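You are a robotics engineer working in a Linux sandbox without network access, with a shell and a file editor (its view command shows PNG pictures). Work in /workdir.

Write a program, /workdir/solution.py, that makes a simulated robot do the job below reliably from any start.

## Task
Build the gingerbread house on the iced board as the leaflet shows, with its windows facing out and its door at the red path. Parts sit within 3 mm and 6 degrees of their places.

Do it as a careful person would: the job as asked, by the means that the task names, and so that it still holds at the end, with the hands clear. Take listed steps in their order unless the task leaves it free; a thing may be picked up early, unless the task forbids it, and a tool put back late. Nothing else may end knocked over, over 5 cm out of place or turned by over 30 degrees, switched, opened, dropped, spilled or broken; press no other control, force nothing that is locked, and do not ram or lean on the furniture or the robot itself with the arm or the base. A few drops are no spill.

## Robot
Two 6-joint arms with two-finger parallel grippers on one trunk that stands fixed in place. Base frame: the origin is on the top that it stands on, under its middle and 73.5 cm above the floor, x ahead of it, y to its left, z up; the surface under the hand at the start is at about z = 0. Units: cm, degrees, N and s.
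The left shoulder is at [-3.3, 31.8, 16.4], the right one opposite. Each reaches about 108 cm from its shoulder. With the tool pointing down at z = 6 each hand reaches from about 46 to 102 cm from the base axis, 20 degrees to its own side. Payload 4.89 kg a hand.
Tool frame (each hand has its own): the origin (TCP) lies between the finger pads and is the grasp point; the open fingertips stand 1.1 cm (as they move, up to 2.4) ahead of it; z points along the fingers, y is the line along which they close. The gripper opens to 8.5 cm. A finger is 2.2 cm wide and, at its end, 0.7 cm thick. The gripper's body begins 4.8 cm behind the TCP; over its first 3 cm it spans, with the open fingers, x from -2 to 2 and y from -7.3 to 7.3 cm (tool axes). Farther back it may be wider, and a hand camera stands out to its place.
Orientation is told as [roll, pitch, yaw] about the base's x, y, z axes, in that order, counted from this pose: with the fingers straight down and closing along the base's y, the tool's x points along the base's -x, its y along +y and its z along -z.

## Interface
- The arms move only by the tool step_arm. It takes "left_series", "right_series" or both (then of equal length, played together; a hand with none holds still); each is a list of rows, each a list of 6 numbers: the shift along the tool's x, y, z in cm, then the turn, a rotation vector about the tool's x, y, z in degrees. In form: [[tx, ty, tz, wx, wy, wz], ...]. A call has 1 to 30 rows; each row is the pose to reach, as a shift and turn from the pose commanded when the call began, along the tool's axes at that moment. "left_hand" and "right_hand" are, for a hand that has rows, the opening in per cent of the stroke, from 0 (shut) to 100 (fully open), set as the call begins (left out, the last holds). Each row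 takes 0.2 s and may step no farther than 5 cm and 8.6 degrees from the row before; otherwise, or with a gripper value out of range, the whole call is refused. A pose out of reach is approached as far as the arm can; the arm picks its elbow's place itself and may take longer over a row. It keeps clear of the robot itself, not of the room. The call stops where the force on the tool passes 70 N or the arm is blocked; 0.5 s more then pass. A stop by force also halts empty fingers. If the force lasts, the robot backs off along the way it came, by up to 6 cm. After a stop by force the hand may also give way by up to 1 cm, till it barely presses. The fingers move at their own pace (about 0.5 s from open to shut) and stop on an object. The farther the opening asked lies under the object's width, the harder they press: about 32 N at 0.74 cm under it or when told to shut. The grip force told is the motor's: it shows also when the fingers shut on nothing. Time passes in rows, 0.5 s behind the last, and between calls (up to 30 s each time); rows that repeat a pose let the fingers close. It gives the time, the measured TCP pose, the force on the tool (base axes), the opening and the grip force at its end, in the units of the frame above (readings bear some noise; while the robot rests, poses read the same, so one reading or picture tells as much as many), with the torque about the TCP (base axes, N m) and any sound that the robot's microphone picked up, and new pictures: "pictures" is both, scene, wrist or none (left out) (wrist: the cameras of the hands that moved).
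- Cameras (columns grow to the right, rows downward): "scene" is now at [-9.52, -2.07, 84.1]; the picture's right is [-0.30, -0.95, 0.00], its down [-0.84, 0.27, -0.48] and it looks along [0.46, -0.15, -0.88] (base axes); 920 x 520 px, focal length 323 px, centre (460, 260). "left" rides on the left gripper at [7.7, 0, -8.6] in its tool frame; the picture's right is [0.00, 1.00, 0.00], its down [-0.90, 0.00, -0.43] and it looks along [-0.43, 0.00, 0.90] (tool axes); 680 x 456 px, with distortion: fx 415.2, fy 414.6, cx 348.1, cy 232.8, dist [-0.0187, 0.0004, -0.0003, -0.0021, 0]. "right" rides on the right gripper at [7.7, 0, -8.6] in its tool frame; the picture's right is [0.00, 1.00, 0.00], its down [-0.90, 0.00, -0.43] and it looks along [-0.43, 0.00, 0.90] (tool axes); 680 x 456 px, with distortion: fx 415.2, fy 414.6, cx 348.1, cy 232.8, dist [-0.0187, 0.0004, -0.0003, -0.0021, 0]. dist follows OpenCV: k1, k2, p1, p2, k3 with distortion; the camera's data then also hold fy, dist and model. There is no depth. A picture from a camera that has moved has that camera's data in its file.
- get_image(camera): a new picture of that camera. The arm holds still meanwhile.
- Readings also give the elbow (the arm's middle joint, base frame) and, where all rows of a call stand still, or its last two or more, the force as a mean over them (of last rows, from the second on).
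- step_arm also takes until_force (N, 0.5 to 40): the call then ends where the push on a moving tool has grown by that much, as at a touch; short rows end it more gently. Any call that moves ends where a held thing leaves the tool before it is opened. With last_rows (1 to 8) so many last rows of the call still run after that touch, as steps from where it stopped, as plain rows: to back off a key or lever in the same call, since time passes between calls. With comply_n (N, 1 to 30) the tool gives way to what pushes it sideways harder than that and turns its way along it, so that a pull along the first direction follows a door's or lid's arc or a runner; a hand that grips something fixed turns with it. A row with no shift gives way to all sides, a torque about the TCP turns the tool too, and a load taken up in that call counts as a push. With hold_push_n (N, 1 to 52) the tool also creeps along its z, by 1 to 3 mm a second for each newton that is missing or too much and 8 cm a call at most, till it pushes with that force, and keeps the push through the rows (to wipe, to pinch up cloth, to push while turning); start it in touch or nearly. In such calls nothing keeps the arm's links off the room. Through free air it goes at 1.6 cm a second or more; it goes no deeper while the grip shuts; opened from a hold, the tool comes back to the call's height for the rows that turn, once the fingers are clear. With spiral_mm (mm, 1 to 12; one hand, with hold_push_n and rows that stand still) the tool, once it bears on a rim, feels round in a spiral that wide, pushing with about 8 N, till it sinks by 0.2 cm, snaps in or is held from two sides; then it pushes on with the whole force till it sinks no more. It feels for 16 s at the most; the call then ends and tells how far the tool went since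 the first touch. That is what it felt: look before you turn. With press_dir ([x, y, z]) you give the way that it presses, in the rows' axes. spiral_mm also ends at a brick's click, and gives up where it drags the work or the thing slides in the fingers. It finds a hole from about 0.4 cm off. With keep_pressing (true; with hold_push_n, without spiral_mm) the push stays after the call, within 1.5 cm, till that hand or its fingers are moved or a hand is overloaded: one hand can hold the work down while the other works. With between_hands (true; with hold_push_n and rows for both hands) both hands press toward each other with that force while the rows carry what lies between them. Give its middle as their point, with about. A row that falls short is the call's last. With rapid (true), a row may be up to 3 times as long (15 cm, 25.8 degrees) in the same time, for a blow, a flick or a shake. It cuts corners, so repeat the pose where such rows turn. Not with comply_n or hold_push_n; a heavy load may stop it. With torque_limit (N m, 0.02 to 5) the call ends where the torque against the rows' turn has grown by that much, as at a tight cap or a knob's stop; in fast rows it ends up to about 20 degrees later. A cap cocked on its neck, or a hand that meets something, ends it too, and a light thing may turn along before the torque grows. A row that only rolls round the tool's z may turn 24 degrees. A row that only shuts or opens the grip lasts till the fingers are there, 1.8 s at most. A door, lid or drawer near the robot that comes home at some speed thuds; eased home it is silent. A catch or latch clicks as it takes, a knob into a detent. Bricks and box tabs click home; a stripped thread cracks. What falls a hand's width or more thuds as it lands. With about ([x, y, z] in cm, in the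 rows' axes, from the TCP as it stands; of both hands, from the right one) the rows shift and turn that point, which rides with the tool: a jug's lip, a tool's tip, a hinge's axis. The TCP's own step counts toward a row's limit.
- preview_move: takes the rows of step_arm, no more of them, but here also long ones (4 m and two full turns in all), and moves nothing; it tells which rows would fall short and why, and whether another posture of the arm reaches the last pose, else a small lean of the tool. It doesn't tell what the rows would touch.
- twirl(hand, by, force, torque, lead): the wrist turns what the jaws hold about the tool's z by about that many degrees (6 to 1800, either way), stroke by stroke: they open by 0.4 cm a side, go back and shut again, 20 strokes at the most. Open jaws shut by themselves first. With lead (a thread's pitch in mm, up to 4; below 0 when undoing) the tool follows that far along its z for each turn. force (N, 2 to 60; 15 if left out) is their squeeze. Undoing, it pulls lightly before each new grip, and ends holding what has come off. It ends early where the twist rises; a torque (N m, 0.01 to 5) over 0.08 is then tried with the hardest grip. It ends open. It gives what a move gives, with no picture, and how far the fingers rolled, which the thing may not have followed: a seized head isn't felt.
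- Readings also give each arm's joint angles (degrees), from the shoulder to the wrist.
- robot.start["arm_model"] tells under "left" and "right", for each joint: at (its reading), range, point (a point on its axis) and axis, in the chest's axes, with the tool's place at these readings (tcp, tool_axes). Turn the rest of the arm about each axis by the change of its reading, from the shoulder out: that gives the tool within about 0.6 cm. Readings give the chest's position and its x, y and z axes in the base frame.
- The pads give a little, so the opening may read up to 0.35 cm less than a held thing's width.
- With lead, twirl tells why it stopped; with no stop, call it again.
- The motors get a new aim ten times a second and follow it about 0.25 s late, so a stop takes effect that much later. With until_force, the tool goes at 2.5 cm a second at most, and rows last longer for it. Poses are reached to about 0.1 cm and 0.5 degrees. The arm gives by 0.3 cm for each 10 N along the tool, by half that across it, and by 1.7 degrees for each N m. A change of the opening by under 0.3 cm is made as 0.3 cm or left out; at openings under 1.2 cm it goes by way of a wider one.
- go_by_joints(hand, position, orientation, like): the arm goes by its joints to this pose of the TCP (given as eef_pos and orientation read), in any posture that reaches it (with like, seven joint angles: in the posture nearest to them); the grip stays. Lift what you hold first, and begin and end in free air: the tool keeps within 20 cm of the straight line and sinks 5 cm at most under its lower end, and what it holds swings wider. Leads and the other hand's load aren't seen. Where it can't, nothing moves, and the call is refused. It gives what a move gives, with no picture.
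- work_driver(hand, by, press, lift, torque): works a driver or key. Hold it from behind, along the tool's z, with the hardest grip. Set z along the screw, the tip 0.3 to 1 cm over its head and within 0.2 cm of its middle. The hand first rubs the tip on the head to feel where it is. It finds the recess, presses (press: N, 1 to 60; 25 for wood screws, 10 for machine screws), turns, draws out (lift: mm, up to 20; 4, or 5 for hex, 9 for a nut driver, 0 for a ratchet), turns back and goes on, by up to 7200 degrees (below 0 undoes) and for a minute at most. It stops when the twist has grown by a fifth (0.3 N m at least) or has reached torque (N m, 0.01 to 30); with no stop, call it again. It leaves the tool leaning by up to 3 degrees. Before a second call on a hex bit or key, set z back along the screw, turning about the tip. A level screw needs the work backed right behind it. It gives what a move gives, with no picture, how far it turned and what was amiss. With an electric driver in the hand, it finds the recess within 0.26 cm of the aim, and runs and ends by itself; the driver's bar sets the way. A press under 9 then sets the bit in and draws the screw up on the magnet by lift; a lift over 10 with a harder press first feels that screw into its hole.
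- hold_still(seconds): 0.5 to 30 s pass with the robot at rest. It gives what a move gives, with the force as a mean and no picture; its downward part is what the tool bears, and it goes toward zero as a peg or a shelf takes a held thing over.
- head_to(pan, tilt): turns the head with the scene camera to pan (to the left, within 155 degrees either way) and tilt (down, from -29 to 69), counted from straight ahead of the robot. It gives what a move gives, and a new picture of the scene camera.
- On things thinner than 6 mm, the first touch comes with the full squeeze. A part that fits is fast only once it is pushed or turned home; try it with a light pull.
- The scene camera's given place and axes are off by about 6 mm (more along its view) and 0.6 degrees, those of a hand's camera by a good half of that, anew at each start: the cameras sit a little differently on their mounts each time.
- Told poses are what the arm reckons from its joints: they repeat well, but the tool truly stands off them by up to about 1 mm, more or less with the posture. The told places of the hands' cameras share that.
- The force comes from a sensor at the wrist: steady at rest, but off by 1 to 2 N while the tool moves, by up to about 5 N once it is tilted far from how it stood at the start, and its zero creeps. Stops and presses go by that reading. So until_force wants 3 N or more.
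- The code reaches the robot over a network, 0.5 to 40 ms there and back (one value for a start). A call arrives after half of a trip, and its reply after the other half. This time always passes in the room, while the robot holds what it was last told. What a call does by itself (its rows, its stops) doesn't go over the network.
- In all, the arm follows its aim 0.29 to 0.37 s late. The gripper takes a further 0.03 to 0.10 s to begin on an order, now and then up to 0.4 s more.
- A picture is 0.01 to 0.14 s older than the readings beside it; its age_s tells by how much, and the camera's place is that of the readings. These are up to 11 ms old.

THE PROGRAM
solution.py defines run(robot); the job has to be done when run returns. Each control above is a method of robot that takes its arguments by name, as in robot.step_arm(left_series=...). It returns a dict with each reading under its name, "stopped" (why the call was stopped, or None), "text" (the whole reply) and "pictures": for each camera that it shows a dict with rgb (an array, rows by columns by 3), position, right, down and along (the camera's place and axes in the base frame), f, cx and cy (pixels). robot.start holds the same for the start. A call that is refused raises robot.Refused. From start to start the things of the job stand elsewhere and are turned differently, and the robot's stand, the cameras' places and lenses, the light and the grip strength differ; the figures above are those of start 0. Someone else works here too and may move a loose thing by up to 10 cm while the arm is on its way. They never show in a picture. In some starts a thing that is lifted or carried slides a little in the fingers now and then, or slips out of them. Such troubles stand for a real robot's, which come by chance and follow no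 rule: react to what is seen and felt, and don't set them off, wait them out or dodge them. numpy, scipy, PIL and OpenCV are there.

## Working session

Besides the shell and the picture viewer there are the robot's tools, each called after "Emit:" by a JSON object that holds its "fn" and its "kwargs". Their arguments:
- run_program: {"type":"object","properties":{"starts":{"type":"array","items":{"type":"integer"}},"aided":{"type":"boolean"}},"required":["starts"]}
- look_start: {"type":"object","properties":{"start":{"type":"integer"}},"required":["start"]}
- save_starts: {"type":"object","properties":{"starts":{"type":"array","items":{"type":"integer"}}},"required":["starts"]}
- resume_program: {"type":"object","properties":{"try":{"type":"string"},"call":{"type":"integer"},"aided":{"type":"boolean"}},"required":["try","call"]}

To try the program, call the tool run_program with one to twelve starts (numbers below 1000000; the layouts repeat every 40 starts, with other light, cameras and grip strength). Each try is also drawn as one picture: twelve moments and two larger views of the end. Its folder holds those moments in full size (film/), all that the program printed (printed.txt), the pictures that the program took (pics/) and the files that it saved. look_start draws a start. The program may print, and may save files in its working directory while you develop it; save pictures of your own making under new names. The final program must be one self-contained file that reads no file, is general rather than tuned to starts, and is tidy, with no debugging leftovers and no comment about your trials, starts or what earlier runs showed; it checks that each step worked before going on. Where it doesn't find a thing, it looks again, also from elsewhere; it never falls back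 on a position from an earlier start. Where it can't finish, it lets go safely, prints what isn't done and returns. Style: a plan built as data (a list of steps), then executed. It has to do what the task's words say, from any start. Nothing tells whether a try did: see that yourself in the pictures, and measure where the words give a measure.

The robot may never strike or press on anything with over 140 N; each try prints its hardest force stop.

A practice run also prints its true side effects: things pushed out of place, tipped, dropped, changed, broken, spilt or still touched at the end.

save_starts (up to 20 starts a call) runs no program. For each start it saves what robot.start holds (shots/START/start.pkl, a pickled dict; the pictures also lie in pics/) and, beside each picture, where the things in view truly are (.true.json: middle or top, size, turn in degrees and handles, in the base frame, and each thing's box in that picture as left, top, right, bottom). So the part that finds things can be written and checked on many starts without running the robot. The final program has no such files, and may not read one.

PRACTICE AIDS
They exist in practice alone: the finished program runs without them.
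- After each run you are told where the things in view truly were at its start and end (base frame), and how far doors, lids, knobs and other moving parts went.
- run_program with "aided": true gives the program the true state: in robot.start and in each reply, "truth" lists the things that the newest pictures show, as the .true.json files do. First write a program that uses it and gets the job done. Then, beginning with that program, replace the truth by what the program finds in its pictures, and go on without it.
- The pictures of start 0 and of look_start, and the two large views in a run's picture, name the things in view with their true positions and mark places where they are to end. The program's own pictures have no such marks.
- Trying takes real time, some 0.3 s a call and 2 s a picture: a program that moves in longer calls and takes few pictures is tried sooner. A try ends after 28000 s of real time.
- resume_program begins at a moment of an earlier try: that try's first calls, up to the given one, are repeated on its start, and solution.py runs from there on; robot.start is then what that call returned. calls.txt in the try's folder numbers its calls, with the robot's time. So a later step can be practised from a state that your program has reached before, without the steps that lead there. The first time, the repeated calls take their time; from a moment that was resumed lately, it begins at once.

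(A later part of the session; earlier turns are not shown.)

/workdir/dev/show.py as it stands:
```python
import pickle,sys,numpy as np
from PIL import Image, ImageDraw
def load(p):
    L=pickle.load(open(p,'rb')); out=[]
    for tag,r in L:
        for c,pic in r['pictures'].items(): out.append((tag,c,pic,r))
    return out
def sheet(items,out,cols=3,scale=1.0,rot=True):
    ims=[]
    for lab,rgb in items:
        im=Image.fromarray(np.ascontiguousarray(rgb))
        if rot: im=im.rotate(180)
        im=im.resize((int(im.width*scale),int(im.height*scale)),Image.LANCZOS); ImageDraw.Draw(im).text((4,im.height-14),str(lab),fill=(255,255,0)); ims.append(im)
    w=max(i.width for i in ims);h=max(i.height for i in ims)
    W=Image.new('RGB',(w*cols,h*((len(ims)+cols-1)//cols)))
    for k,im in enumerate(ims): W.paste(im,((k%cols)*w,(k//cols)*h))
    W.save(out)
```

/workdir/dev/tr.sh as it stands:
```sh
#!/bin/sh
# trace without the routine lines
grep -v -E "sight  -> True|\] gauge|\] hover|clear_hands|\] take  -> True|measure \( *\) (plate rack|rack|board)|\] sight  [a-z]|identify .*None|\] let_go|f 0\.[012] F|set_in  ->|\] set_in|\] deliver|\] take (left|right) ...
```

```bash
cd /workdir && cat src/h_builder.py
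```

```text
# ------------------------------------------------------------------ planning

BACK_OFF = 7.5                      # from a grasp to where the hand looks at it
HOVER = 3.0                         # from a seat's mouth to where the part waits over it


@dataclass
class Move:
    """One way to carry a part to a new place."""
    cost: float
    part: Thing
    arm: Arm
    grasp: Grasp
    goal: Thing


class Planner(Scout):
    """Chooses the arm, the grasp and the place for each move."""

    def __init__(self, robot):
        super().__init__(robot)
        self.failures = Counter()       # of each (arm, grasp)

    def options(self, part, spot, grasps):
        """The cost of each (arm, grasp) that can take the part from this spot or leave it there."""
        found = {}
        for arm in self.arms:
            space = self.space(arm, part)
            for grip, group in groupby(grasps, lambda grasp: grasp.grip) if arm.calibrated or not spot.depth else ():
                group = list(group)
                tools = spot.pose @ np.array([grasp.place for grasp in group])
                gaps, home = np.full(len(tools), 9.0), arm.linkage.joints(tools)
                stations = [(tools @ shift(z=-back), grip.opening) for back in np.linspace(0, BACK_OFF, 4)]
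                stations += [(pose(out * spot.way_out) @ tools, grip.width) for out in np.linspace(0, spot.depth + HOVER, 4)]
                for poses, width in stations:
                    good = gaps > 0
                    if good.any():
                        joints = arm.linkage.joints(poses)
                        gaps[good] = np.minimum(gaps[good], space.gap(joints[good], width))
                        gaps[~(np.abs(joints - home).max(1) < 40)] = -1
                costs = np.interp(gaps, (0, 0.3, 1), (5, 2, 0)) + np.maximum(0, 45 - home[:, 2]) / 15
                found.update({(arm, grasp): cost + grasp.cost / 2 + self.failures[arm, grasp]
                              for grasp, cost, gap in zip(group, costs, gaps) if gap > 0})
        return found

    def carry(self, part, takes, goal, leaves):
        """The cheapest way for one hand to bring the part to the goal, as a list of one move; empty if there is none."""
        moves = []
        for arm, grasp in takes.keys() & leaves.keys():
            first, last = arm.linkage.joints([part.pose @ grasp.place, goal.pose @ grasp.place])
            effort = self.effort(arm, first) + np.abs(last - first).max() / 200
            moves.append(Move(takes[arm, grasp] + leaves[arm, grasp] + effort, part, arm, grasp, goal))
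        return sorted(moves, key=lambda move: move.cost)[:1]

    def relay(self, part, takes, goal, leaves):
        """Two moves by which one hand lifts the part and the other takes it over; empty if there are none."""
        def hand(grasp):
            stations = np.array([grasp.place @ shift(z=-back) for back in (0, 2.5, 5)])
            return carried(stations, hand_balls(grasp.grip.opening)).reshape(1, -1, 4)

        pairs = sorted(((takes[first] + leaves[second], first, second) for first, second in product(takes, leaves)
                        if first[0] is not second[0]), key=lambda pair: pair[0])
        gaps = [ball_gap(hand(first[1]), hand(second[1]))[0] for _, first, second in pairs[:1500]]
        pairs = sorted(((cost + 2 * max(0, 2.5 - gap), first, second) for (cost, first, second), gap in zip(pairs, gaps)
                        if gap > 1), key=lambda pair: pair[0])
        for cost, first, second in pairs[:40:2]:
            place = self.meeting(part, first, second)
            if place is not None:
                return [Move(cost, part, *first, part.at(place)), Move(0, part, *second, goal)]
        return []

    def meeting(self, part, *hands):
        """A low pose of the part, over a clear spot, in which both of these (arm, grasp) can hold it; else None."""
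        lean = Rotation.align_vectors([-Z], [sum(grasp.place[:3, 2] for _, grasp in hands) + 1e-3])[0].as_matrix()
        frame = pose(axes=lean) @ pose(-corners(part.shape).mean(0))
        spots = np.array(list(product(range(14, 50, 8), range(-36, 24, 8), (8, 13, 19, 26))))
        places = np.array([pose(spot) @ turn(Z, yaw) @ frame for spot, yaw in product(spots, range(0, 360, 30))])
        gaps = block_gap(carried(places, load_balls(part.shape, np.eye(4))), self.space(hands[0][0], part).blocks) - 1
        for (arm, grasp), back in product(hands, (0, BACK_OFF)):
            places, gaps = places[gaps > 1], gaps[gaps > 1]
            joints = arm.linkage.joints(places @ grasp.place @ shift(z=-back))
            gaps = np.minimum(gaps, self.space(arm, part).gap(joints, grasp.grip.opening))
        places, gaps = places[gaps > 1], gaps[gaps > 1]
        for index in np.argsort(places[:, 2, 3] - 2 * np.minimum(gaps, 3)):
            first, second = (arm.body(arm.linkage.joints(places[index] @ grasp.place))[None] for arm, grasp in hands)
            links = first.shape[1] - len(hand_balls(0))
            if min(ball_gap(first[:, :links], second), ball_gap(second[:, :links], first))[0] > 3.5:
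                return places[index]
        return None

    def clear_spots(self, part):
        """Frames on the table, turned every way, with room for the part; those between it and the board first."""
        spots = Region(self.site.bench, (-8, -36), (52, 10)).grid(3)
        points = np.c_[spots, np.zeros(len(spots))][:, None]
        reach = np.linalg.norm(corners(part.shape), axis=1).max()
        blocks = [(low - 9 * Z, high + 9 * Z, frame, 1) for low, high, frame, _ in self.space(self.arms[0], part).blocks]
        robot = np.vstack([self.space(arm).rest for arm in self.arms])
        spots = spots[(block_gap(points + [0, 0, 8, 0], blocks) > min(reach + 1.5, 8.5))
                      & (ball_gap(points, robot) > reach + 6) & (spots[:, 0] > 12)]
        order = np.argsort(np.linalg.norm(spots - (part.middle + self.board.middle) / 2, axis=1))
        return [place for spot in spots[order][:45:3] for place in turns(pose(spot), 45)]

    def stops(self, part):
        """Where the part could be set down on its way: in a rack, or lying as it came."""
        if part.kind.rest is None:
            return self.site.slots(part)
        return [part.at(spot @ part.kind.rest) for spot in self.clear_spots(part)]

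    def anywhere(self, part):
        """Where the part could be set down on the table just as it hangs."""
        foot = np.r_[part.middle[:2], apply(part.pose, corners(part.shape))[:, 2].min()]
        return [replace(part.at(spot @ pose(-foot) @ part.pose), askew=True) for spot in self.clear_spots(part)]

    def moves(self, step, parts):
        """The moves that bring one of the parts into this step's seat, or else to a stop from which that can be done."""
        kind = step.kind
        takes = [(part, self.options(part, part, kind.grasps + kind.rescues)) for part in parts]
        ends = {part: [(seat, self.options(part, seat, kind.grasps)) for seat in self.site.seats(step)] for part in parts}
        for way in (self.carry, self.relay):
            plans = [way(part, first, *end) for part, first in takes for end in ends[part]]
            if any(plans):
                return min(filter(None, plans), key=lambda moves: moves[0].cost)
            for part, first in takes:
                onward = set().union(*(leaves for _, leaves in ends[part]))
                for stop in self.stops(part) if first else ():
                    last = self.options(part, stop, kind.grasps + kind.rescues)
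                    moves = way(part, first, stop, last) if onward & last.keys() else []
                    if moves:
                        return moves
        return []

    def choose(self, step):
        """The next moves for this step; a part that lies askew is taken first, if it can be."""
        parts = [part for part in self.site.all(step.kind.shape) if part.step is None]
        for askew in (True, False):
            moves = self.moves(step, [part for part in parts if part.askew == askew])
            if moves:
                return moves
        for part in parts:
            part.lost = part.askew          # it may not lie as it seemed to
        raise Setback(f"found no way to reach the {step.kind.name}")

    def leeway(self, arm, part, spot):
        """The least room round the hand as it leaves the part there, as that truly sits in the fingers."""
        tools = [spot.pose @ inverse(part.place) @ shift(z=-back) for back in np.linspace(0, BACK_OFF, 4)]
        return self.space(arm, part).gap(arm.linkage.joints(tools), part.grasp.grip.opening).min()

    def watch_room(self, arm, part, goal):
        """The free arm's room while this one sets its part in."""
        tool, space = goal @ inverse(part.place), self.space(self.other(arm))
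        space.rest = np.vstack([MAST, *map(arm.body, arm.linkage.joints([arm.tool, tool, tool @ shift(z=-BACK_OFF)]))])
        space.rest[len(MAST):, 3] += 0.6
        return space

    def lookouts(self, arm, part, space):
        """Poses from which the free hand's camera shows how the held part sits in the fingers, the best first."""
        watcher = self.other(arm)
        others, pinch, options = self.site.scene(part) + arm.cover(), arm.tool @ shift(z=PINCH), []
        known = np.eye(3) + 0.1 * insight(arm.view_from(arm.tool), part.shape, part.pose, pinch, self.site.scene(part))
        for distance in (22, 30, 40):
            for effort, view in self.views(watcher, [part.middle - Z], distance, (-15, -30, -45), space):
                gain = insight(watcher.view_from(view), part.shape, part.pose, pinch, others)
                doubt = np.linalg.eigvalsh(known + gain)[0] ** -0.5
                if gain.trace() > 2 and doubt < 0.55:
                    options.append((doubt + 0.02 * effort, view))
        return [view for _, view in sorted(options, key=lambda option: option[0])]

    def showing(self, arm, part):
        """A pose of the tool in free air, nearby, with the held part's face toward the other arm; else None."""
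        toward = unit((self.other(arm).linkage.shoulder - part.middle) * [1, 1, 0])
        tools = np.array([pose(part.middle + 16 * Z + nearer * toward) @ turn(Z, yaw) @ pose(-part.middle) @ arm.tool
                          for nearer, yaw in product((12, 20, 28, 36), range(-120, 121, 15))])
        joints = arm.linkage.joints(tools)
        free = self.space(arm, part).gap(joints, arm.width, load_balls(part.shape, part.place)) > 3
        marks = np.abs(tools[free, :3, 1] @ toward) - span(joints[free] - arm.joints) / 200
        return tools[free][marks.argmax()] if free.any() else None


# ------------------------------------------------------------------ building

NUDGES = [(0, 0), (0, 0), (0.12, 0), (-0.12, 0), (0, 0.12), (0, -0.12), (0.25, 0), (-0.25, 0), (0, 0.25), (0, -0.25)]
GOES = 12                           # at one step, before giving up
TOUCH = 3.5                         # the force that counts as a touch


class Builder(Planner):
    """Takes parts and sets them in."""

    def sight(self, picture, part):
        """Brings the part's pose up to date; tells whether the picture shows it."""
        if isinstance(part.holder, Arm):
            picture.cover = picture.cover + part.holder.cover()
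            self.gauge(part.holder, part, [picture])
        elif part.askew:
            part.pictures = part.pictures[-4:] + [picture]
            place, _ = self.site.measure(part.pictures, part, (0.2, 0.2, 0.2, 2, 2, 2), (0.3, 0.8))
            part.put(place)
            part.lost = self.site.measure([picture], part, (0.1, 0.1, 0.1, 1, 1, 1), (0.25,))[1] < 0.25
            return not part.lost
        elif part.holder is not None:
            if not self.site.refind(picture, part.holder):
                self.relocate(part.holder)
                return False
            place, share = self.site.measure([picture], part, (0.15, 0.05, 0.02, 0.4, 0.1, 0.4), (0.25,))
            if share > 0.42:
                part.put(place)
        elif not self.site.refind(picture, part):
            self.relocate(part)
            return False
        return True

    def close_in(self, arm, part, grasp):
        """Brings the open fingers round the part, looking again at each stage; False if it has moved."""
        picture = self.travel(arm, part.pose @ grasp.place @ shift(z=-BACK_OFF), grasp.grip.opening)
        for back, leeway, pace in ((3.6, 1.5, 1.0), (0, 0.3, 0.3), (0, 0.4, 0.2)):
            before, last = part.pose, pace < 0.3
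            if not self.sight(picture, part) or (part.offset(before) > (leeway, 12)).any():
                return False
            if not arm.follow(arm.line(part.pose @ grasp.place @ shift(z=-back), pace), look=not last, until_force=4):
                arm.back_off(5)
                part.lost = part.askew
                raise Setback(f"the hand touched something on its way to the {part.kind.name}")
            picture = None if last else arm.picture()
        return True

    def take(self, arm, part, grasp):
        """Grips the part and lifts it, or takes it over from the other hand; False if it has moved."""
        grip, giver = grasp.grip, part.holder
        if not self.close_in(arm, part, grasp):
            return False
        for squeeze in grip.squeezes:
            arm.grip(max(grip.width + 0.4, 1.3))
            arm.grip(grip.width - squeeze)
            if arm.reading("finger_force") >= grip.hold:
                break
        else:
            self.let_go(arm, grip)
            part.lost = not isinstance(giver, Arm)
            raise Setback(f"the fingers found no hold on the {part.kind.name}")
        off = to_row(inverse(arm.tool) @ part.pose @ grasp.place) * grip.play
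        lift = (part.depth + HOVER) * part.way_out
        before = part.grasp
        part.go(part.at(from_row(off) @ inverse(grasp.place), arm))
        part.grasp = grasp
        if isinstance(giver, Arm):
            self.let_go(giver, before.grip)
        else:
            arm.follow(arm.line(pose(lift) @ arm.tool, 0.6))
        self.check_hold(arm, part)
        return True

    def check_hold(self, arm, part):
        if not arm.holds(part.grasp.grip):
            raise Setback(f"the {part.kind.name} slipped out of the fingers")

    def gauge(self, arm, part, pictures, least=0.0):
        """Follows any slide of the held part in the fingers that the pictures show to be larger than the least."""
        pinch, others = arm.tool @ shift(z=PINCH), self.site.scene(part)
        pinch = pinch @ turn(Y, np.degrees(np.arctan2(-pinch[2, 0], -pinch[2, 2])))         # its z points downhill
        if part.shape in SMALL:
            place, share = trace(part.shape, pictures, part.pose, pinch, (0.7, 0, 1.6, 0, 14, 0), others)
            if part.shape is LOLLIPOP:      # it turns every way between the pads
                (place, share), least = self.site.stick(pictures, part, place), 0
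        else:
            place, share = fit_held(part.shape, pictures, part.pose, pinch, part.grasp.grip, others)
        moved = apply(place, corners(part.shape)) - apply(part.pose, corners(part.shape))
        if share > 0.45 and np.linalg.norm(moved, axis=1).max() > least:
            part.put(place)

    def post_watcher(self, arm, part, goal):
        """Brings the free hand to where it sees the held part; gives that arm, or None if it cannot."""
        watcher, space = self.other(arm), self.watch_room(arm, part, goal)
        for view in self.lookouts(arm, part, space)[:9:2]:
            with suppress(Setback):
                watcher.trail = self.drive(watcher, watcher.linkage.joints(view)[0], STROKE, True, space)
                return watcher
        return None

    def show(self, arm, part, seat):
        """Holds the part out where the other hand's camera can tell how it sits in the fingers, and brings it back."""
        tool = self.showing(arm, part)
        if tool is not None:
            self.travel(arm, tool)
            watcher = self.post_watcher(arm, part, part.pose)
            if watcher is not None:
                self.gauge(arm, part, self.pictures(arm, watcher, seat.holder), 0.2)
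            self.hover(arm, part, seat)

    def pictures(self, arm, watcher, holder):
        """What the watching hand's camera shows, if there is one, and the working hand's."""
        if watcher is None:
            return [arm.picture()]
        picture = watcher.picture()
        picture.cover = picture.cover + arm.cover()
        return [self.site.aligned(picture, holder), arm.picture()]

    def let_go(self, arm, grip):
        """Opens the fingers by stages, so that the part is not jolted, and draws the hand back."""
        for width in (grip.width - 0.2, grip.width + 0.15) if grip is CANDY else ():
            arm.grip(width)
        arm.grip(min(grip.width + 1.4, STROKE))
        arm.back_off(BACK_OFF)

    def lower(self, arm, part, goal, way, heights):
        """Lowers the part through these heights over the goal, up to a touch; gives the height that is left."""
        if not arm.follow([pose(height * way) @ goal @ inverse(part.place) for height in heights], until_force=TOUCH):
            self.check_hold(arm, part)
            arm.follow([pose(0.12 * way) @ arm.tool] * 2)
        return (part.pose[:3, 3] - goal[:3, 3]) @ way

    def lay_down(self, arm, part, spot):
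        self.travel(arm, shift(z=HOVER) @ spot.pose @ inverse(part.place))
        self.check_hold(arm, part)
        self.lower(arm, part, spot.pose, Z, creep(0.0))
        part.go(spot)
        part.lost = spot.askew or part.shape is LOLLIPOP          # that may roll
        self.let_go(arm, part.grasp.grip)

    def hover(self, arm, part, seat):
        """Brings the part over its seat, and makes sure where that is."""
        for _ in range(3):
            before = seat.pose
            picture = self.travel(arm, before @ shift(z=seat.depth + HOVER) @ inverse(part.place))
            self.check_hold(arm, part)
            if self.site.refind(picture, seat.holder) and apart(before, seat.pose)[0] < 0.6:
                return
        raise Setback(f"the {part.kind.name}'s seat is out of sight")

    def set_in(self, arm, part, seat):
        """Sets the held part into its seat on the board or in a rack, feeling for the way in; gives pictures of it."""
        self.hover(arm, part, seat)
        watcher, grip = self.post_watcher(arm, part, seat.pose), part.grasp.grip
        if watcher is None and grip.blind:
            self.show(arm, part, seat)
        goal, heights = seat.pose, creep(seat.depth)
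        along, height = unit(np.cross(arm.tool[:3, 1], seat.way_out)), heights[0]
        for attempt, nudge in enumerate(NUDGES):
            if watcher or not grip.blind:
                self.gauge(arm, part, self.pictures(arm, watcher, seat.holder), 0.2 * (not attempt or not watcher))
            self.check_hold(arm, part)
            if seat.holder is self.board and self.leeway(arm, part, seat) < -0.6:
                self.poise(arm, part, goal, heights[0])
                raise Setback(f"the {part.kind.name} has turned too far in the fingers")
            aim = pose(nudge @ np.array([along, np.cross(along, seat.way_out)])) @ goal
            self.poise(arm, part, aim, height)
            left = self.lower(arm, part, aim, seat.way_out, heights[heights < height])
            self.check_hold(arm, part)
            if left < 0.3 or attempt >= 2 and left < seat.depth - 0.4:
                break
            if attempt == len(NUDGES) - 1 or attempt and left > seat.depth + 0.6:
                self.poise(arm, part, aim, heights[0])
                raise Setback(f"the {part.kind.name} does not go in")
            afresh = left > seat.depth - 0.2 and (attempt == 0 or watcher and part.shape in SMALL)
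            height = heights[0] if afresh else min(left + 0.45, heights[0])
            self.poise(arm, part, aim, height)
        if grip is CANDY and any(nudge):    # it stands only with its ball right over the hole
            self.poise(arm, part, goal, left)
        part.go(seat)
        self.let_go(arm, grip)
        return self.pictures(arm, watcher, seat.holder)

    def poise(self, arm, part, aim, height):
        arm.follow(arm.line(aim @ shift(z=height) @ inverse(part.place), 0.3))

    def deliver(self, arm, part, goal):
        """Leaves the held part at the goal, and sees whether it sits there."""
        if goal.holder is None:
            self.lay_down(arm, part, goal)
            return
        pictures = self.set_in(arm, part, goal)
        if self.site.sits(pictures, part):
            self.note(part, part.pose, pictures)
        else:
            part.mislay()

    def put_aside(self, arm, part, places):
        """Leaves the held part at the handiest of these places."""
        places = [place for place in places if self.leeway(arm, part, place) > 0.3]
        if places:
            self.deliver(arm, part, min(places[:24], key=lambda place: part.offset(place.pose)[1]))

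    def clear_hands(self):
        """Puts back what the hands hold; what has slipped out counts as lost."""
        for arm, part in [(arm, part) for arm in self.arms for part in self.site.on(arm)]:
            for places in (self.stops, self.stops, self.anywhere):
                with suppress(Setback):
                    if part.holder is arm and arm.holds(part.grasp.grip):
                        self.put_aside(arm, part, places(part))
            if part.holder is arm and arm.holds(part.grasp.grip):
                raise Setback(f"found no place to put the {part.kind.name} down")
            if part.holder is arm:
                part.mislay()
                arm.follow(arm.line(shift(z=8) @ arm.tool, 1.0))

    def perform(self, moves):
        for move in moves:
            self.failures[move.arm, move.grasp] += 1
            taken = self.take(move.arm, move.part, move.grasp)
            if taken and move is moves[-1]:
                self.deliver(move.arm, move.part, move.goal)
            elif taken:
                self.travel(move.arm, move.goal.pose @ inverse(move.part.place))
                self.check_hold(move.arm, move.part)
            self.failures[move.arm, move.grasp] -= 1
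            if not taken:
                return

    def do(self, step):
        """Has one go at a step of the plan; after the last one, looks the house over."""
        try:
            self.clear_hands()
            self.prepare()
            if step in self.site.undone()[:1]:
                self.perform(self.choose(step))
            if not self.site.undone():
                self.inspect()
        except Setback as setback:
            print(f"{step.name}: {setback}.")

    def withdraw(self):
        """Empties the hands and moves them clear."""
        for action in [self.clear_hands] + [partial(self.make_room, arm) for arm in self.arms]:
            try:
                action()
            except Setback as setback:
                print(f"While withdrawing: {setback}.")


def creep(depth):
    """Heights by which to lower a part into a seat that deep: slowly at the seat's mouth and near its floor."""
    heights = [depth + HOVER]
    while heights[-1] > 0:
        slow = abs(heights[-1] - depth) < 0.45 or heights[-1] < 1.1
        heights.append(max(heights[-1] - (0.07 if slow else 0.2), 0))
    return np.array(heights)


def run(robot):
    builder, goes = Builder(robot), Counter()
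    while undone := builder.site.undone():
        goes[undone[0]] += 1
        if goes[undone[0]] > GOES:
            print(f"Not done: {', '.join(step.name for step in undone)}.")
            break
        builder.do(undone[0])
    builder.withdraw()
```

```bash
cd /workdir && cat dev/tail.py dev/topple.py dev/lib.py dev/ed.py; dev/tr.sh 036_start42 200 | tail -60
```

```text
# ---- dev logging
import pickle, time, traceback, io
np.set_printoptions(precision=2, suppress=True, linewidth=200)
LOG, TXT, CALLS, B = [], [], [0], []
NAME = {WALL: 'gingerbread wall', BOARD: 'iced stone board', DOOR_GABLE: 'door gable', WINDOW_GABLE: 'window gable', ROOF: 'gingerbread roof',
        WAFER: 'pink ridge wafer', CHIMNEY: 'red chimney', TREE: 'biscuit tree', LOLLIPOP: 'orange lollipop', LEAFLET: 'gingerbread leaflet',
        PLATE_RACK: 'plate rack', TREE_RACK: 'tree rack'}
STACK = []
def note(*a, loud=False):
    s = f"[{CALLS[0]} {B[0].link.state['clock']:.0f}s] " + ' '.join(str(x) for x in a); TXT.append('  ' * len(STACK) + s)
    if loud: print(s)
def brief(x):
    if isinstance(x, np.ndarray) and x.shape == (4, 4): return f"<{x[0,3]:.2f},{x[1,3]:.2f},{x[2,3]:.2f} h{heading(x):.1f} t{np.degrees(np.arccos(np.clip(abs(x[2,2]),0,1))):.1f}>"
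    if isinstance(x, Thing): return NAME[x.shape].split()[-1] + ('' if x in B[0].site.things else brief(x.pose))
    if isinstance(x, Grasp): return f"grasp{x.grip.width}{brief(x.place)}"
    if isinstance(x, Grip): return ''
    if isinstance(x, Shape): return NAME.get(x, 'whole')
    if isinstance(x, Arm): return x.side
    if isinstance(x, (Kind, Step)): return x.name
    if isinstance(x, Move): return f"Move({x.cost:.2f} {x.arm.side} {brief(x.part)} {brief(x.part.pose)} {brief(x.grasp)} to {brief(x.goal)})"
    if isinstance(x, Fit): return f"Fit({x.values} share {x.share:.2f} n{x.count})"
    if isinstance(x, (Picture, Region)): return ''
    if isinstance(x, (tuple, list)): return '(' + ' '.join(brief(y) for y in x) + ')' if len(x) < 7 else '..'
    if isinstance(x, np.ndarray) and x.size > 8: return '..'
    if isinstance(x, float): return f'{x:.2f}'
    return str(x)
def spy(owner, name, head=True, nargs=9):
    g = globals(); f = g[name] if owner is None else getattr(owner, name)
    def w(*a, **k):
        args = ' '.join(brief(x) for x in a[0 if owner is None else 1:][:nargs]); t = time.process_time()
        if head: note(name, args)
        STACK.append(name)
        try: r = f(*a, **k)
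        except Setback as e:
            STACK.pop()
            if not getattr(e, 'told', 0): e.told = 1; note('SETBACK in', name, e)
            raise
        STACK.pop()
        if r is not None or not head: note(name, '' if head else args, '->', brief(r), f'cpu{time.process_time()-t:.1f}' if time.process_time() - t > 1 else '')
        return r
    g.__setitem__(name, w) if owner is None else setattr(owner, name, w)
for n in ('find_bench', 'calibrate', 'relocate', 'retrieve', 'inspect'): spy(Scout, n)
for n in [k for k in vars(Builder) if callable(getattr(Builder, k)) and k not in ('lower', 'pictures', 'check_hold', 'close_in', 'perform', 'poise', 'put_aside')]: spy(Builder, n)
spy(Builder, 'lower', False); spy(Planner, 'choose', False); spy(Site, 'seek', False, 0)
spy(None, 'identify', False, 2); spy(None, 'fit_held', False, 0); spy(None, 'trace', False, 0); spy(Site, 'sits', False, 2); spy(None, 'fit_views', False, 1); spy(Site, 'measure', False, 2)
_fv = fit_views; _raw = _fv.__closure__[[c for c in _fv.__code__.co_freevars].index('f')].cell_contents
def fit_views(*a, **k): return (_raw if STACK and STACK[-1] in ('identify', 'fit_held', 'seek', 'measure') else _fv)(*a, **k)
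_call = Link.call
def call(self, control, **k):
    r = _call(self, control, **k); CALLS[0] += 1; b = B[0]
    side = 'left' if 'left_series' in k else 'right' if 'right_series' in k else None
    if side and (r['stopped'] or 'out of reach' in r['text'] or 'until_force' in k or side + '_hand' in k and len(k[side + '_series']) <= 2):
        note('  .', side, 'w', r[side + '_grip_width'], 'f', r[side + '_finger_force'], 'F', r[side + '_contact_force'], 'z', r[side + '_eef_pos'][2], (r['stopped'] or '')[:70], 'OUT OF REACH' if 'out of reach' in r['text'] else '')
    for line in r['text'].split('\n'):
        if 'sound' in line.lower() or 'heard' in line.lower(): note('  SOUND', line[:100])
    st = {n: v for n, v in r.items() if n != 'pictures'}
    LOG.append(dict(call=CALLS[0], stack=list(STACK), side=side, args={n: v for n, v in k.items() if 'series' not in n}, state=st,
                    pics={c: {n: (v if n != 'rgb' else cv2.imencode('.png', np.asarray(v))[1]) for n, v in p.items()} for c, p in r['pictures'].items()},
                    mounts={a.side: a.mount for a in b.arms}, tints={a.side: a.table[1] for a in b.arms}, bench=b.site.bench,
                    things=[(NAME[t.shape], t.pose, t.holder.side if isinstance(t.holder, Arm) else NAME[t.holder.shape] if t.holder else None) for t in b.site.things], lost=[i for i, t in enumerate(b.site.things) if t.lost]))
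    if r.get('truth') and side:
        T = r['truth']['things'] if isinstance(r['truth'], dict) else r['truth']
        for part in b.site.on([a for a in b.arms if a.side == side][0]):
            c = corners(part.shape); mid = apply(part.pose, (c.min(0) + c.max(0)) / 2)
            near = [t for t in T if t['name'] == NAME[part.shape]]
            if near:
                t = min(near, key=lambda t: np.linalg.norm(t['centre'] - mid))
                note('  TRUE held off (tool)', (t['centre'] - mid) @ part.holder.tool[:3, :3], 'yaw', t['yaw'], 'tilt', t['tilt'], 'vs', brief(part.pose))
    return r
Link.call = call
def truths():
    T = B[0].link.state.get('truth') or []
    return T['things'] if isinstance(T, dict) else T
def mid_of(part, place=None):
    c = corners(part.shape); return apply(part.pose if place is None else place, (c.min(0) + c.max(0)) / 2)
_note = Scout.note
def noted(self, part, place, pictures):
    _note(self, part, place, pictures); near = [t for t in truths() if t['name'] == NAME[part.shape]]
    t = min(near, key=lambda t: np.linalg.norm(t['centre'] - mid_of(part, place))) if near else None
    note('NOTED', brief(part), brief(place), part.step.name if part.step else f'askew {part.askew} depth {part.depth}', t and (t['centre'] - mid_of(part, place), t['yaw'], t['tilt']))
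Scout.note = noted
def verdict(b):
    if 'truth' not in b.link.state or not b.site.all(BOARD): return
    seen = {}
    for p in range(2):
        b.link.call('head_to', pan=-25 - 10 * p, tilt=58)
        for t in truths(): seen[t['name'], tuple(t['centre'])] = t
    for e in LOG[::-1]:
        T = e['state'].get('truth') or []
        for t in T['things'] if isinstance(T, dict) else T:
            if t['name'] not in [k[0] for k in seen] or t['name'].split()[-1] in ('wall', 'tree') and sum(k[0] == t['name'] for k in seen) < 2 and all(np.linalg.norm(np.subtract(k[1], t['centre'])) > 3 for k in seen if k[0] == t['name']): seen[t['name'], tuple(t['centre'])] = t
    tb = [t for t in seen.values() if 'board' in t['name']][0]; P = shift(*tb['centre'][:2]) @ turn(Z, heading(b.board.pose)); bad = []
    for st in PLAN:
        seat = P @ st.seats[0]; m = mid_of(Thing(st.kind.shape, seat)); c = [t for t in seen.values() if t['name'] == NAME[st.kind.shape]]
        t = min(c, key=lambda t: np.linalg.norm(t['centre'] - m)); d = np.linalg.norm(t['centre'] - m); dt = abs(t['tilt'] - 40 * (st.kind is ROOFS))
        dy = abs((t['yaw'] - heading(seat) + st.kind.shape.period / 2) % st.kind.shape.period - st.kind.shape.period / 2) * (st.kind is not LOLLIPOPS)
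        if d > .3 or dt > 6 or dy > 6: bad.append(f'{st.name} off {d:.2f} tilt {dt} yaw {dy:.0f}')
    print('VERDICT', bad or 'OK'); note('VERDICT', str(bad or 'OK'))
_init = Scout.__init__
def init(self, robot): B[:] = [self]; _init(self, robot)
Scout.__init__ = init
_run = run
def run(robot):
    try: _run(robot); verdict(B[0])
    except Exception as e: print(traceback.format_exc()[-700:] if not isinstance(e, Setback) else '')
    finally:
        print('calls', CALLS[0], 'clock', B[0].link.state['clock'], 'cpu', round(time.process_time()))
        open('trace.txt', 'w').write('\n'.join(TXT)); pickle.dump(LOG, open('log.pkl', 'wb'))


# ---- dev: lets a part topple over on the table on its first carry, to practise rescuing it
DROPS = set(DROP_STEPS); _hover = Builder.hover; RNG = np.random.default_rng(DROP_SEED)
def hover(self, arm, part, seat):
    todo = self.site.undone()
    if todo and todo[0].name in DROPS:
        DROPS.remove(todo[0].name); way = X if part.kind.rest is None else Y; lean = RNG.choice([-1, 1]) * (40 if part.kind.rest is None else 60)
        spots = [part.at(shift(z=0.8 if part.kind.rest is None else 3) @ spot @ turn(way, lean)) for spot in self.clear_spots(part)]
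        spots = [s for s in spots if self.leeway(arm, part, s) > 1]; spot = spots[RNG.integers(min(len(spots), 20))]
        self.travel(arm, spot.pose @ inverse(part.place)); w = arm.width; note('FORCED TOPPLE', brief(part), brief(part.pose), loud=True)
        arm.grip(w + 3); arm.back_off(7); part.go(spot); part.mislay(); raise Setback('toppled')
    return _hover(self, arm, part, seat)
Builder.hover = hover
import sys,glob,json,pickle,time,os
for f in sorted(glob.glob('/workdir/src/*.py')): exec(compile(open(f).read(),f,'exec'))
from PIL import Image, ImageDraw
sys.path.insert(0,'/workdir/dev')
from show import load, sheet
np.set_printoptions(precision=3,suppress=True,linewidth=170)
SH={'iced stone board':BOARD,'gingerbread wall':WALL,'door gable':DOOR_GABLE,'window gable':WINDOW_GABLE,'gingerbread roof':ROOF,'pink ridge wafer':WAFER,'red chimney':CHIMNEY,'biscuit tree':TREE,'orange lollipop':LOLLIPOP,'gingerbread leaflet':LEAFLET}
def things(t): return t['things'] if isinstance(t,dict) else t
def start_truth(s):
    out={}
    for f in glob.glob(f'/workdir/shots/{s}/pics/*.true.json'):
        for t in things(json.load(open(f))): out[(t['name'],tuple(t['centre']))]=t
    return list(out.values())
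def tpose(t):
    sh=SH[t['name']]; c=np.array(t['centre'],float)
    if sh is LOLLIPOP: return None
    return pose([c[0],c[1],t['foot_top_z'][0]])@turn(Z,t['yaw'])
def draw(pic,scene,scale=2,box=None,marks=True):
    im=np.clip(pic.rgb,0,255).astype('u1'); im=cv2.resize(im,None,fx=scale,fy=scale,interpolation=cv2.INTER_CUBIC)
    for k,(sh,T) in enumerate(scene):
        P,px,n,a,b=borders(pic,sh,T,[(s.solids,t) for j,(s,t) in enumerate(scene) if j!=k])
        if not len(P): continue
        off,ok=find_borders(pic,px,n,a,b,2)
        for p,o,g in zip(px,off,ok):
            cv2.circle(im,tuple(np.rint((p+.5)*scale-.5).astype(int)),1,(0,255,0) if g and abs(o)<1.2 else (255,0,255),-1)
    if box is not None: im=im[int(box[1]*scale):int(box[3]*scale),int(box[0]*scale):int(box[2]*scale)]
    return im
def crop_box(pic,sh,T,pad=25):
    o=pic.pixels(apply(T,corners(sh))); return np.r_[np.maximum(o.min(0)-pad,0),np.minimum(o.max(0)+pad,pic.size)]
COLS=np.array([(90,130,200),(255,255,255),(60,60,60),(140,70,20),(220,180,110),(255,130,200),(220,0,0),(0,200,0),(255,140,0),(255,255,0)])
def classmap(p): return (p.chances().astype('f4')@COLS).clip(0,255).astype('u1')
def tool_of(r,side): return pose(r[side+'_eef_pos'],Rotation.from_euler('xyz',r[side+'_orientation'],degrees=True).as_matrix()@DOWN)
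def wpic(d,mount=None,tint=None):
    tag,c,pic,r=d; p=Picture(pic); p.tool=tool_of(r,c)
    if mount is not None: p.camera=p.tool@mount
    if tint is not None: p.tint=tint
    p.cover=[(finger_solids(r[c+'_grip_width']),p.tool)]
    return p
SH.update({'plate rack':PLATE_RACK,'tree rack':TREE_RACK})
class Run:
    def __init__(s,name): s.L={e['call']:e for e in pickle.load(open(f'/workdir/runs/{name}/log.pkl','rb'))}
    def pic(s,c):
        e=s.L[c]; side,d=next(iter(e['pics'].items())); d=dict(d,rgb=cv2.imdecode(d['rgb'],1)); p=Picture(d); p.raw=d['rgb']; p.side=side
        if side!='scene':
            n=s.L.get(c+1,e); p.tool=tool_of(e['state'],side); p.camera=p.tool@e['mounts'][side]
            if n['tints'][side] is not None: p.tint=n['tints'][side]
            p.cover=[(finger_solids(e['state'][side+'_grip_width']),p.tool)]
        return p
    def scene(s,c): return [(SH[n],T) for n,T,h in s.L[c]['things']]
    def withpics(s,a=0,b=9999): return [c for c,e in s.L.items() if e['pics'] and a<=c<=b]
    def truth(s,c):
        t=s.L[c]['state'].get('truth'); return things(t) if t else []
class FakeRobot0:
    def __init__(s,n): s.start=pickle.load(open(f'/workdir/shots/{n}/start.pkl','rb'))
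def restore(R,c,n=0):
    """A Builder in the state logged at call c (parts held by racks or board are given their true holders)."""
    b=Builder(FakeRobot0(n)); e=R.L[c]; b.link.state=dict(e['state'],pictures={}); S=b.site; S.bench=e['bench']
    for a in b.arms: a.mount=e['mounts'][a.side]; a.calibrated=True
    for name,T,h in e['things']:
        sh=SH[name]; S.things.append(Thing(sh,T,None,next((s.kind for s in PLAN if s.kind.shape is sh),None)))
    for t,(name,T,h) in zip(S.things,e['things']):
        if h: t.holder=b.arms[h=='right'] if h in('left','right') else S.all(SH[h])[0]; t.put(T)
    return b
def sub(f,a,b):
    s=open(f).read(); assert s.count(a)==1,(f,a,s.count(a)); open(f,'w').write(s.replace(a,b))
def between(f,a,z,b):
    s=open(f).read(); assert s.count(a)==1,(f,a,s.count(a)); i=s.index(a); j=s.index(z,i+1); open(f,'w').write(s[:i]+b+s[j:])
A,K,V,M,P,S,G,H=('/workdir/src/%s.py'%n for n in 'a_geometry b_kit c_vision d_motion e_plan f_site g_scout h_builder'.split())
[49 182s] seek -> (<14.02,15.26,0.24 h45.6 t88.6> 0.71) cpu6.5
[49 182s] NOTED wall <14.02,15.26,0.24 h45.6 t88.6> askew True depth 0.0 (array([ 0.04, -0.07, -0.01]), 46.0, 90)
[49 182s] inspect 
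[49 182s] choose left wall -> (Move(3.51 left wall <14.02,15.26,0.24 h45.6 t88.6> grasp6.0<-4.80,1.87,3.00 h0.0 t90.0> to wall<38.00,-33.88,5.88 h0.0 t45.0>) Move(0.00 right wall <14.02,15.26,0.24 h45
[51 197s] wall -> (<14.04,15.21,0.28 h45.8 t88.5> 0.89) 
[51 197s] wall -> (<14.05,15.21,0.29 h45.8 t89.3> 0.98) 
[52 200s] wall -> (<14.05,15.21,0.29 h45.8 t89.3> 0.88) 
[52 200s] wall -> (<14.08,15.23,0.30 h45.7 t89.8> 0.90) 
[53 204s] wall -> (<14.05,15.22,0.34 h45.7 t89.9> 0.90) 
[53 204s] wall -> (<14.05,15.22,0.34 h45.7 t90.0> 0.90) 
[56 208s] . left w 5.88 f 2.6 F [0.0, 0.6, 0.2] z 2.13 stopped in row 2 (left hand): the held thing left the tool; the comman 
[58 210s] . left w 5.85 f 4.0 F [-0.5, 0.3, 1.9] z 2.18 
[60 212s] . left w 5.71 f 5.4 F [0.1, -0.2, 6.3] z 2.39 
[62 215s] . left w 5.32 f 1.1 F [0.2, 0.2, 5.2] z 2.62 
[64 219s] SETBACK in take the fingers found no hold on the wall
[64 219s] do left wall
[64 219s] retrieve wall
[73 256s] seek -> (<14.18,15.31,0.29 h45.0 t88.3> 0.72) 
[73 256s] NOTED wall <14.18,15.31,0.29 h45.0 t88.3> askew True depth 0.0 (array([-0. , 0.01, -0.08]), 45.0, 90)
[73 256s] inspect 
[73 256s] choose left wall -> (Move(2.75 right wall <14.18,15.31,0.29 h45.0 t88.3> grasp6.0<-4.80,1.87,3.00 h0.0 t90.0> to wall<38.00,-38.12,5.88 h-180.0 t45.0>) Move(0.00 left wall <14.18,15.31,0.29 
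[75 265s] wall -> (<14.17,15.36,0.26 h44.8 t88.6> 0.88) 
[75 265s] wall -> (<14.12,15.33,0.20 h44.8 t89.9> 0.91) 
[76 268s] wall -> (<14.14,15.37,0.24 h45.0 t88.6> 0.84) 
[76 268s] wall -> (<14.09,15.33,0.20 h44.8 t89.8> 0.88) 
[77 272s] wall -> (<14.13,15.34,0.25 h44.8 t89.9> 0.82) 
[77 272s] wall -> (<14.13,15.33,0.22 h44.8 t90.0> 0.89) 
[80 275s] . right w 5.8 f 3.9 F [-1.2, -0.2, 1.3] z 2.22 
[82 278s] . right w 5.8 f 4.9 F [-0.8, 0.5, 2.5] z 2.33 
[84 280s] . right w 5.71 f 7.1 F [-0.2, -1.0, 5.0] z 2.39 
[85 282s] TRUE [ 0.13 -0.15 1.32] yaw 44.0 tilt 90 vs <14.09,15.32,1.62 h45.0 t90.0>
[85 282s] SETBACK in take the wall slipped out of the fingers
[85 282s] do left wall
[86 284s] retrieve wall
[94 313s] seek -> (<14.10,15.55,0.22 h44.5 t88.4> 0.74) 
[94 313s] NOTED wall <14.10,15.55,0.22 h44.5 t88.4> askew True depth 0.0 (array([-0. , -0.01, 0. ]), 44.0, 90)
[94 313s] inspect 
[94 313s] choose left wall -> (Move(3.83 left wall <14.10,15.55,0.22 h44.5 t88.4> grasp6.0<-2.58,2.01,3.00 h8.0 t90.0> to wall<38.26,-33.86,5.91 h-2.1 t45.9>) Move(0.00 right wall <14.10,15.55,0.22 h4
[96 323s] wall -> (<14.13,15.51,0.25 h44.4 t88.4> 0.93) 
[96 323s] wall -> (<14.13,15.50,0.26 h44.5 t89.2> 1.00) 
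[97 326s] wall -> (<14.13,15.50,0.26 h44.5 t89.0> 0.95) 
[97 326s] wall -> (<14.14,15.50,0.30 h44.5 t89.8> 0.93) 
[98 329s] wall -> (<14.13,15.49,0.29 h44.5 t89.9> 0.91) 
[98 329s] wall -> (<14.13,15.49,0.29 h44.5 t89.9> 0.93) 
[101 333s] . left w 5.88 f 1.8 F [0.4, 0.0, 1.0] z 2.32 
[103 336s] . left w 5.77 f 5.6 F [-0.1, -0.1, 0.9] z 2.36 
[105 338s] . left w 5.71 f 8.5 F [-0.8, 0.7, 4.9] z 2.42 
[106 340s] TRUE [ 0.05 -0.03 -0. ] yaw 45.0 tilt 90 vs <14.17,15.47,3.19 h44.8 t89.9>
[107 345s] TRUE [ 0.01 -0.03 -0. ] yaw -2.0 tilt 46 vs <38.14,-33.88,5.83 h-2.2 t46.0>
[108 347s] SETBACK in take found no free way for the right arm
[108 347s] do left wall
[108 347s] do left wall
[108 347s] do left wall
[108 347s] do left wall
[108 347s] do left wall
[108 347s] do left wall
[108 347s] do left wall
[108 347s] do left wall
[108 347s] withdraw 
[110 354s] VERDICT ['left wall off 13.97 tilt 46 yaw 3', 'right wall off 20.95 tilt 46 yaw 177', 'window gable off 34.21 tilt 0 yaw 1', 'door gable off 30.55 tilt 0 yaw 179', 'left roof off 19.97 tilt
```

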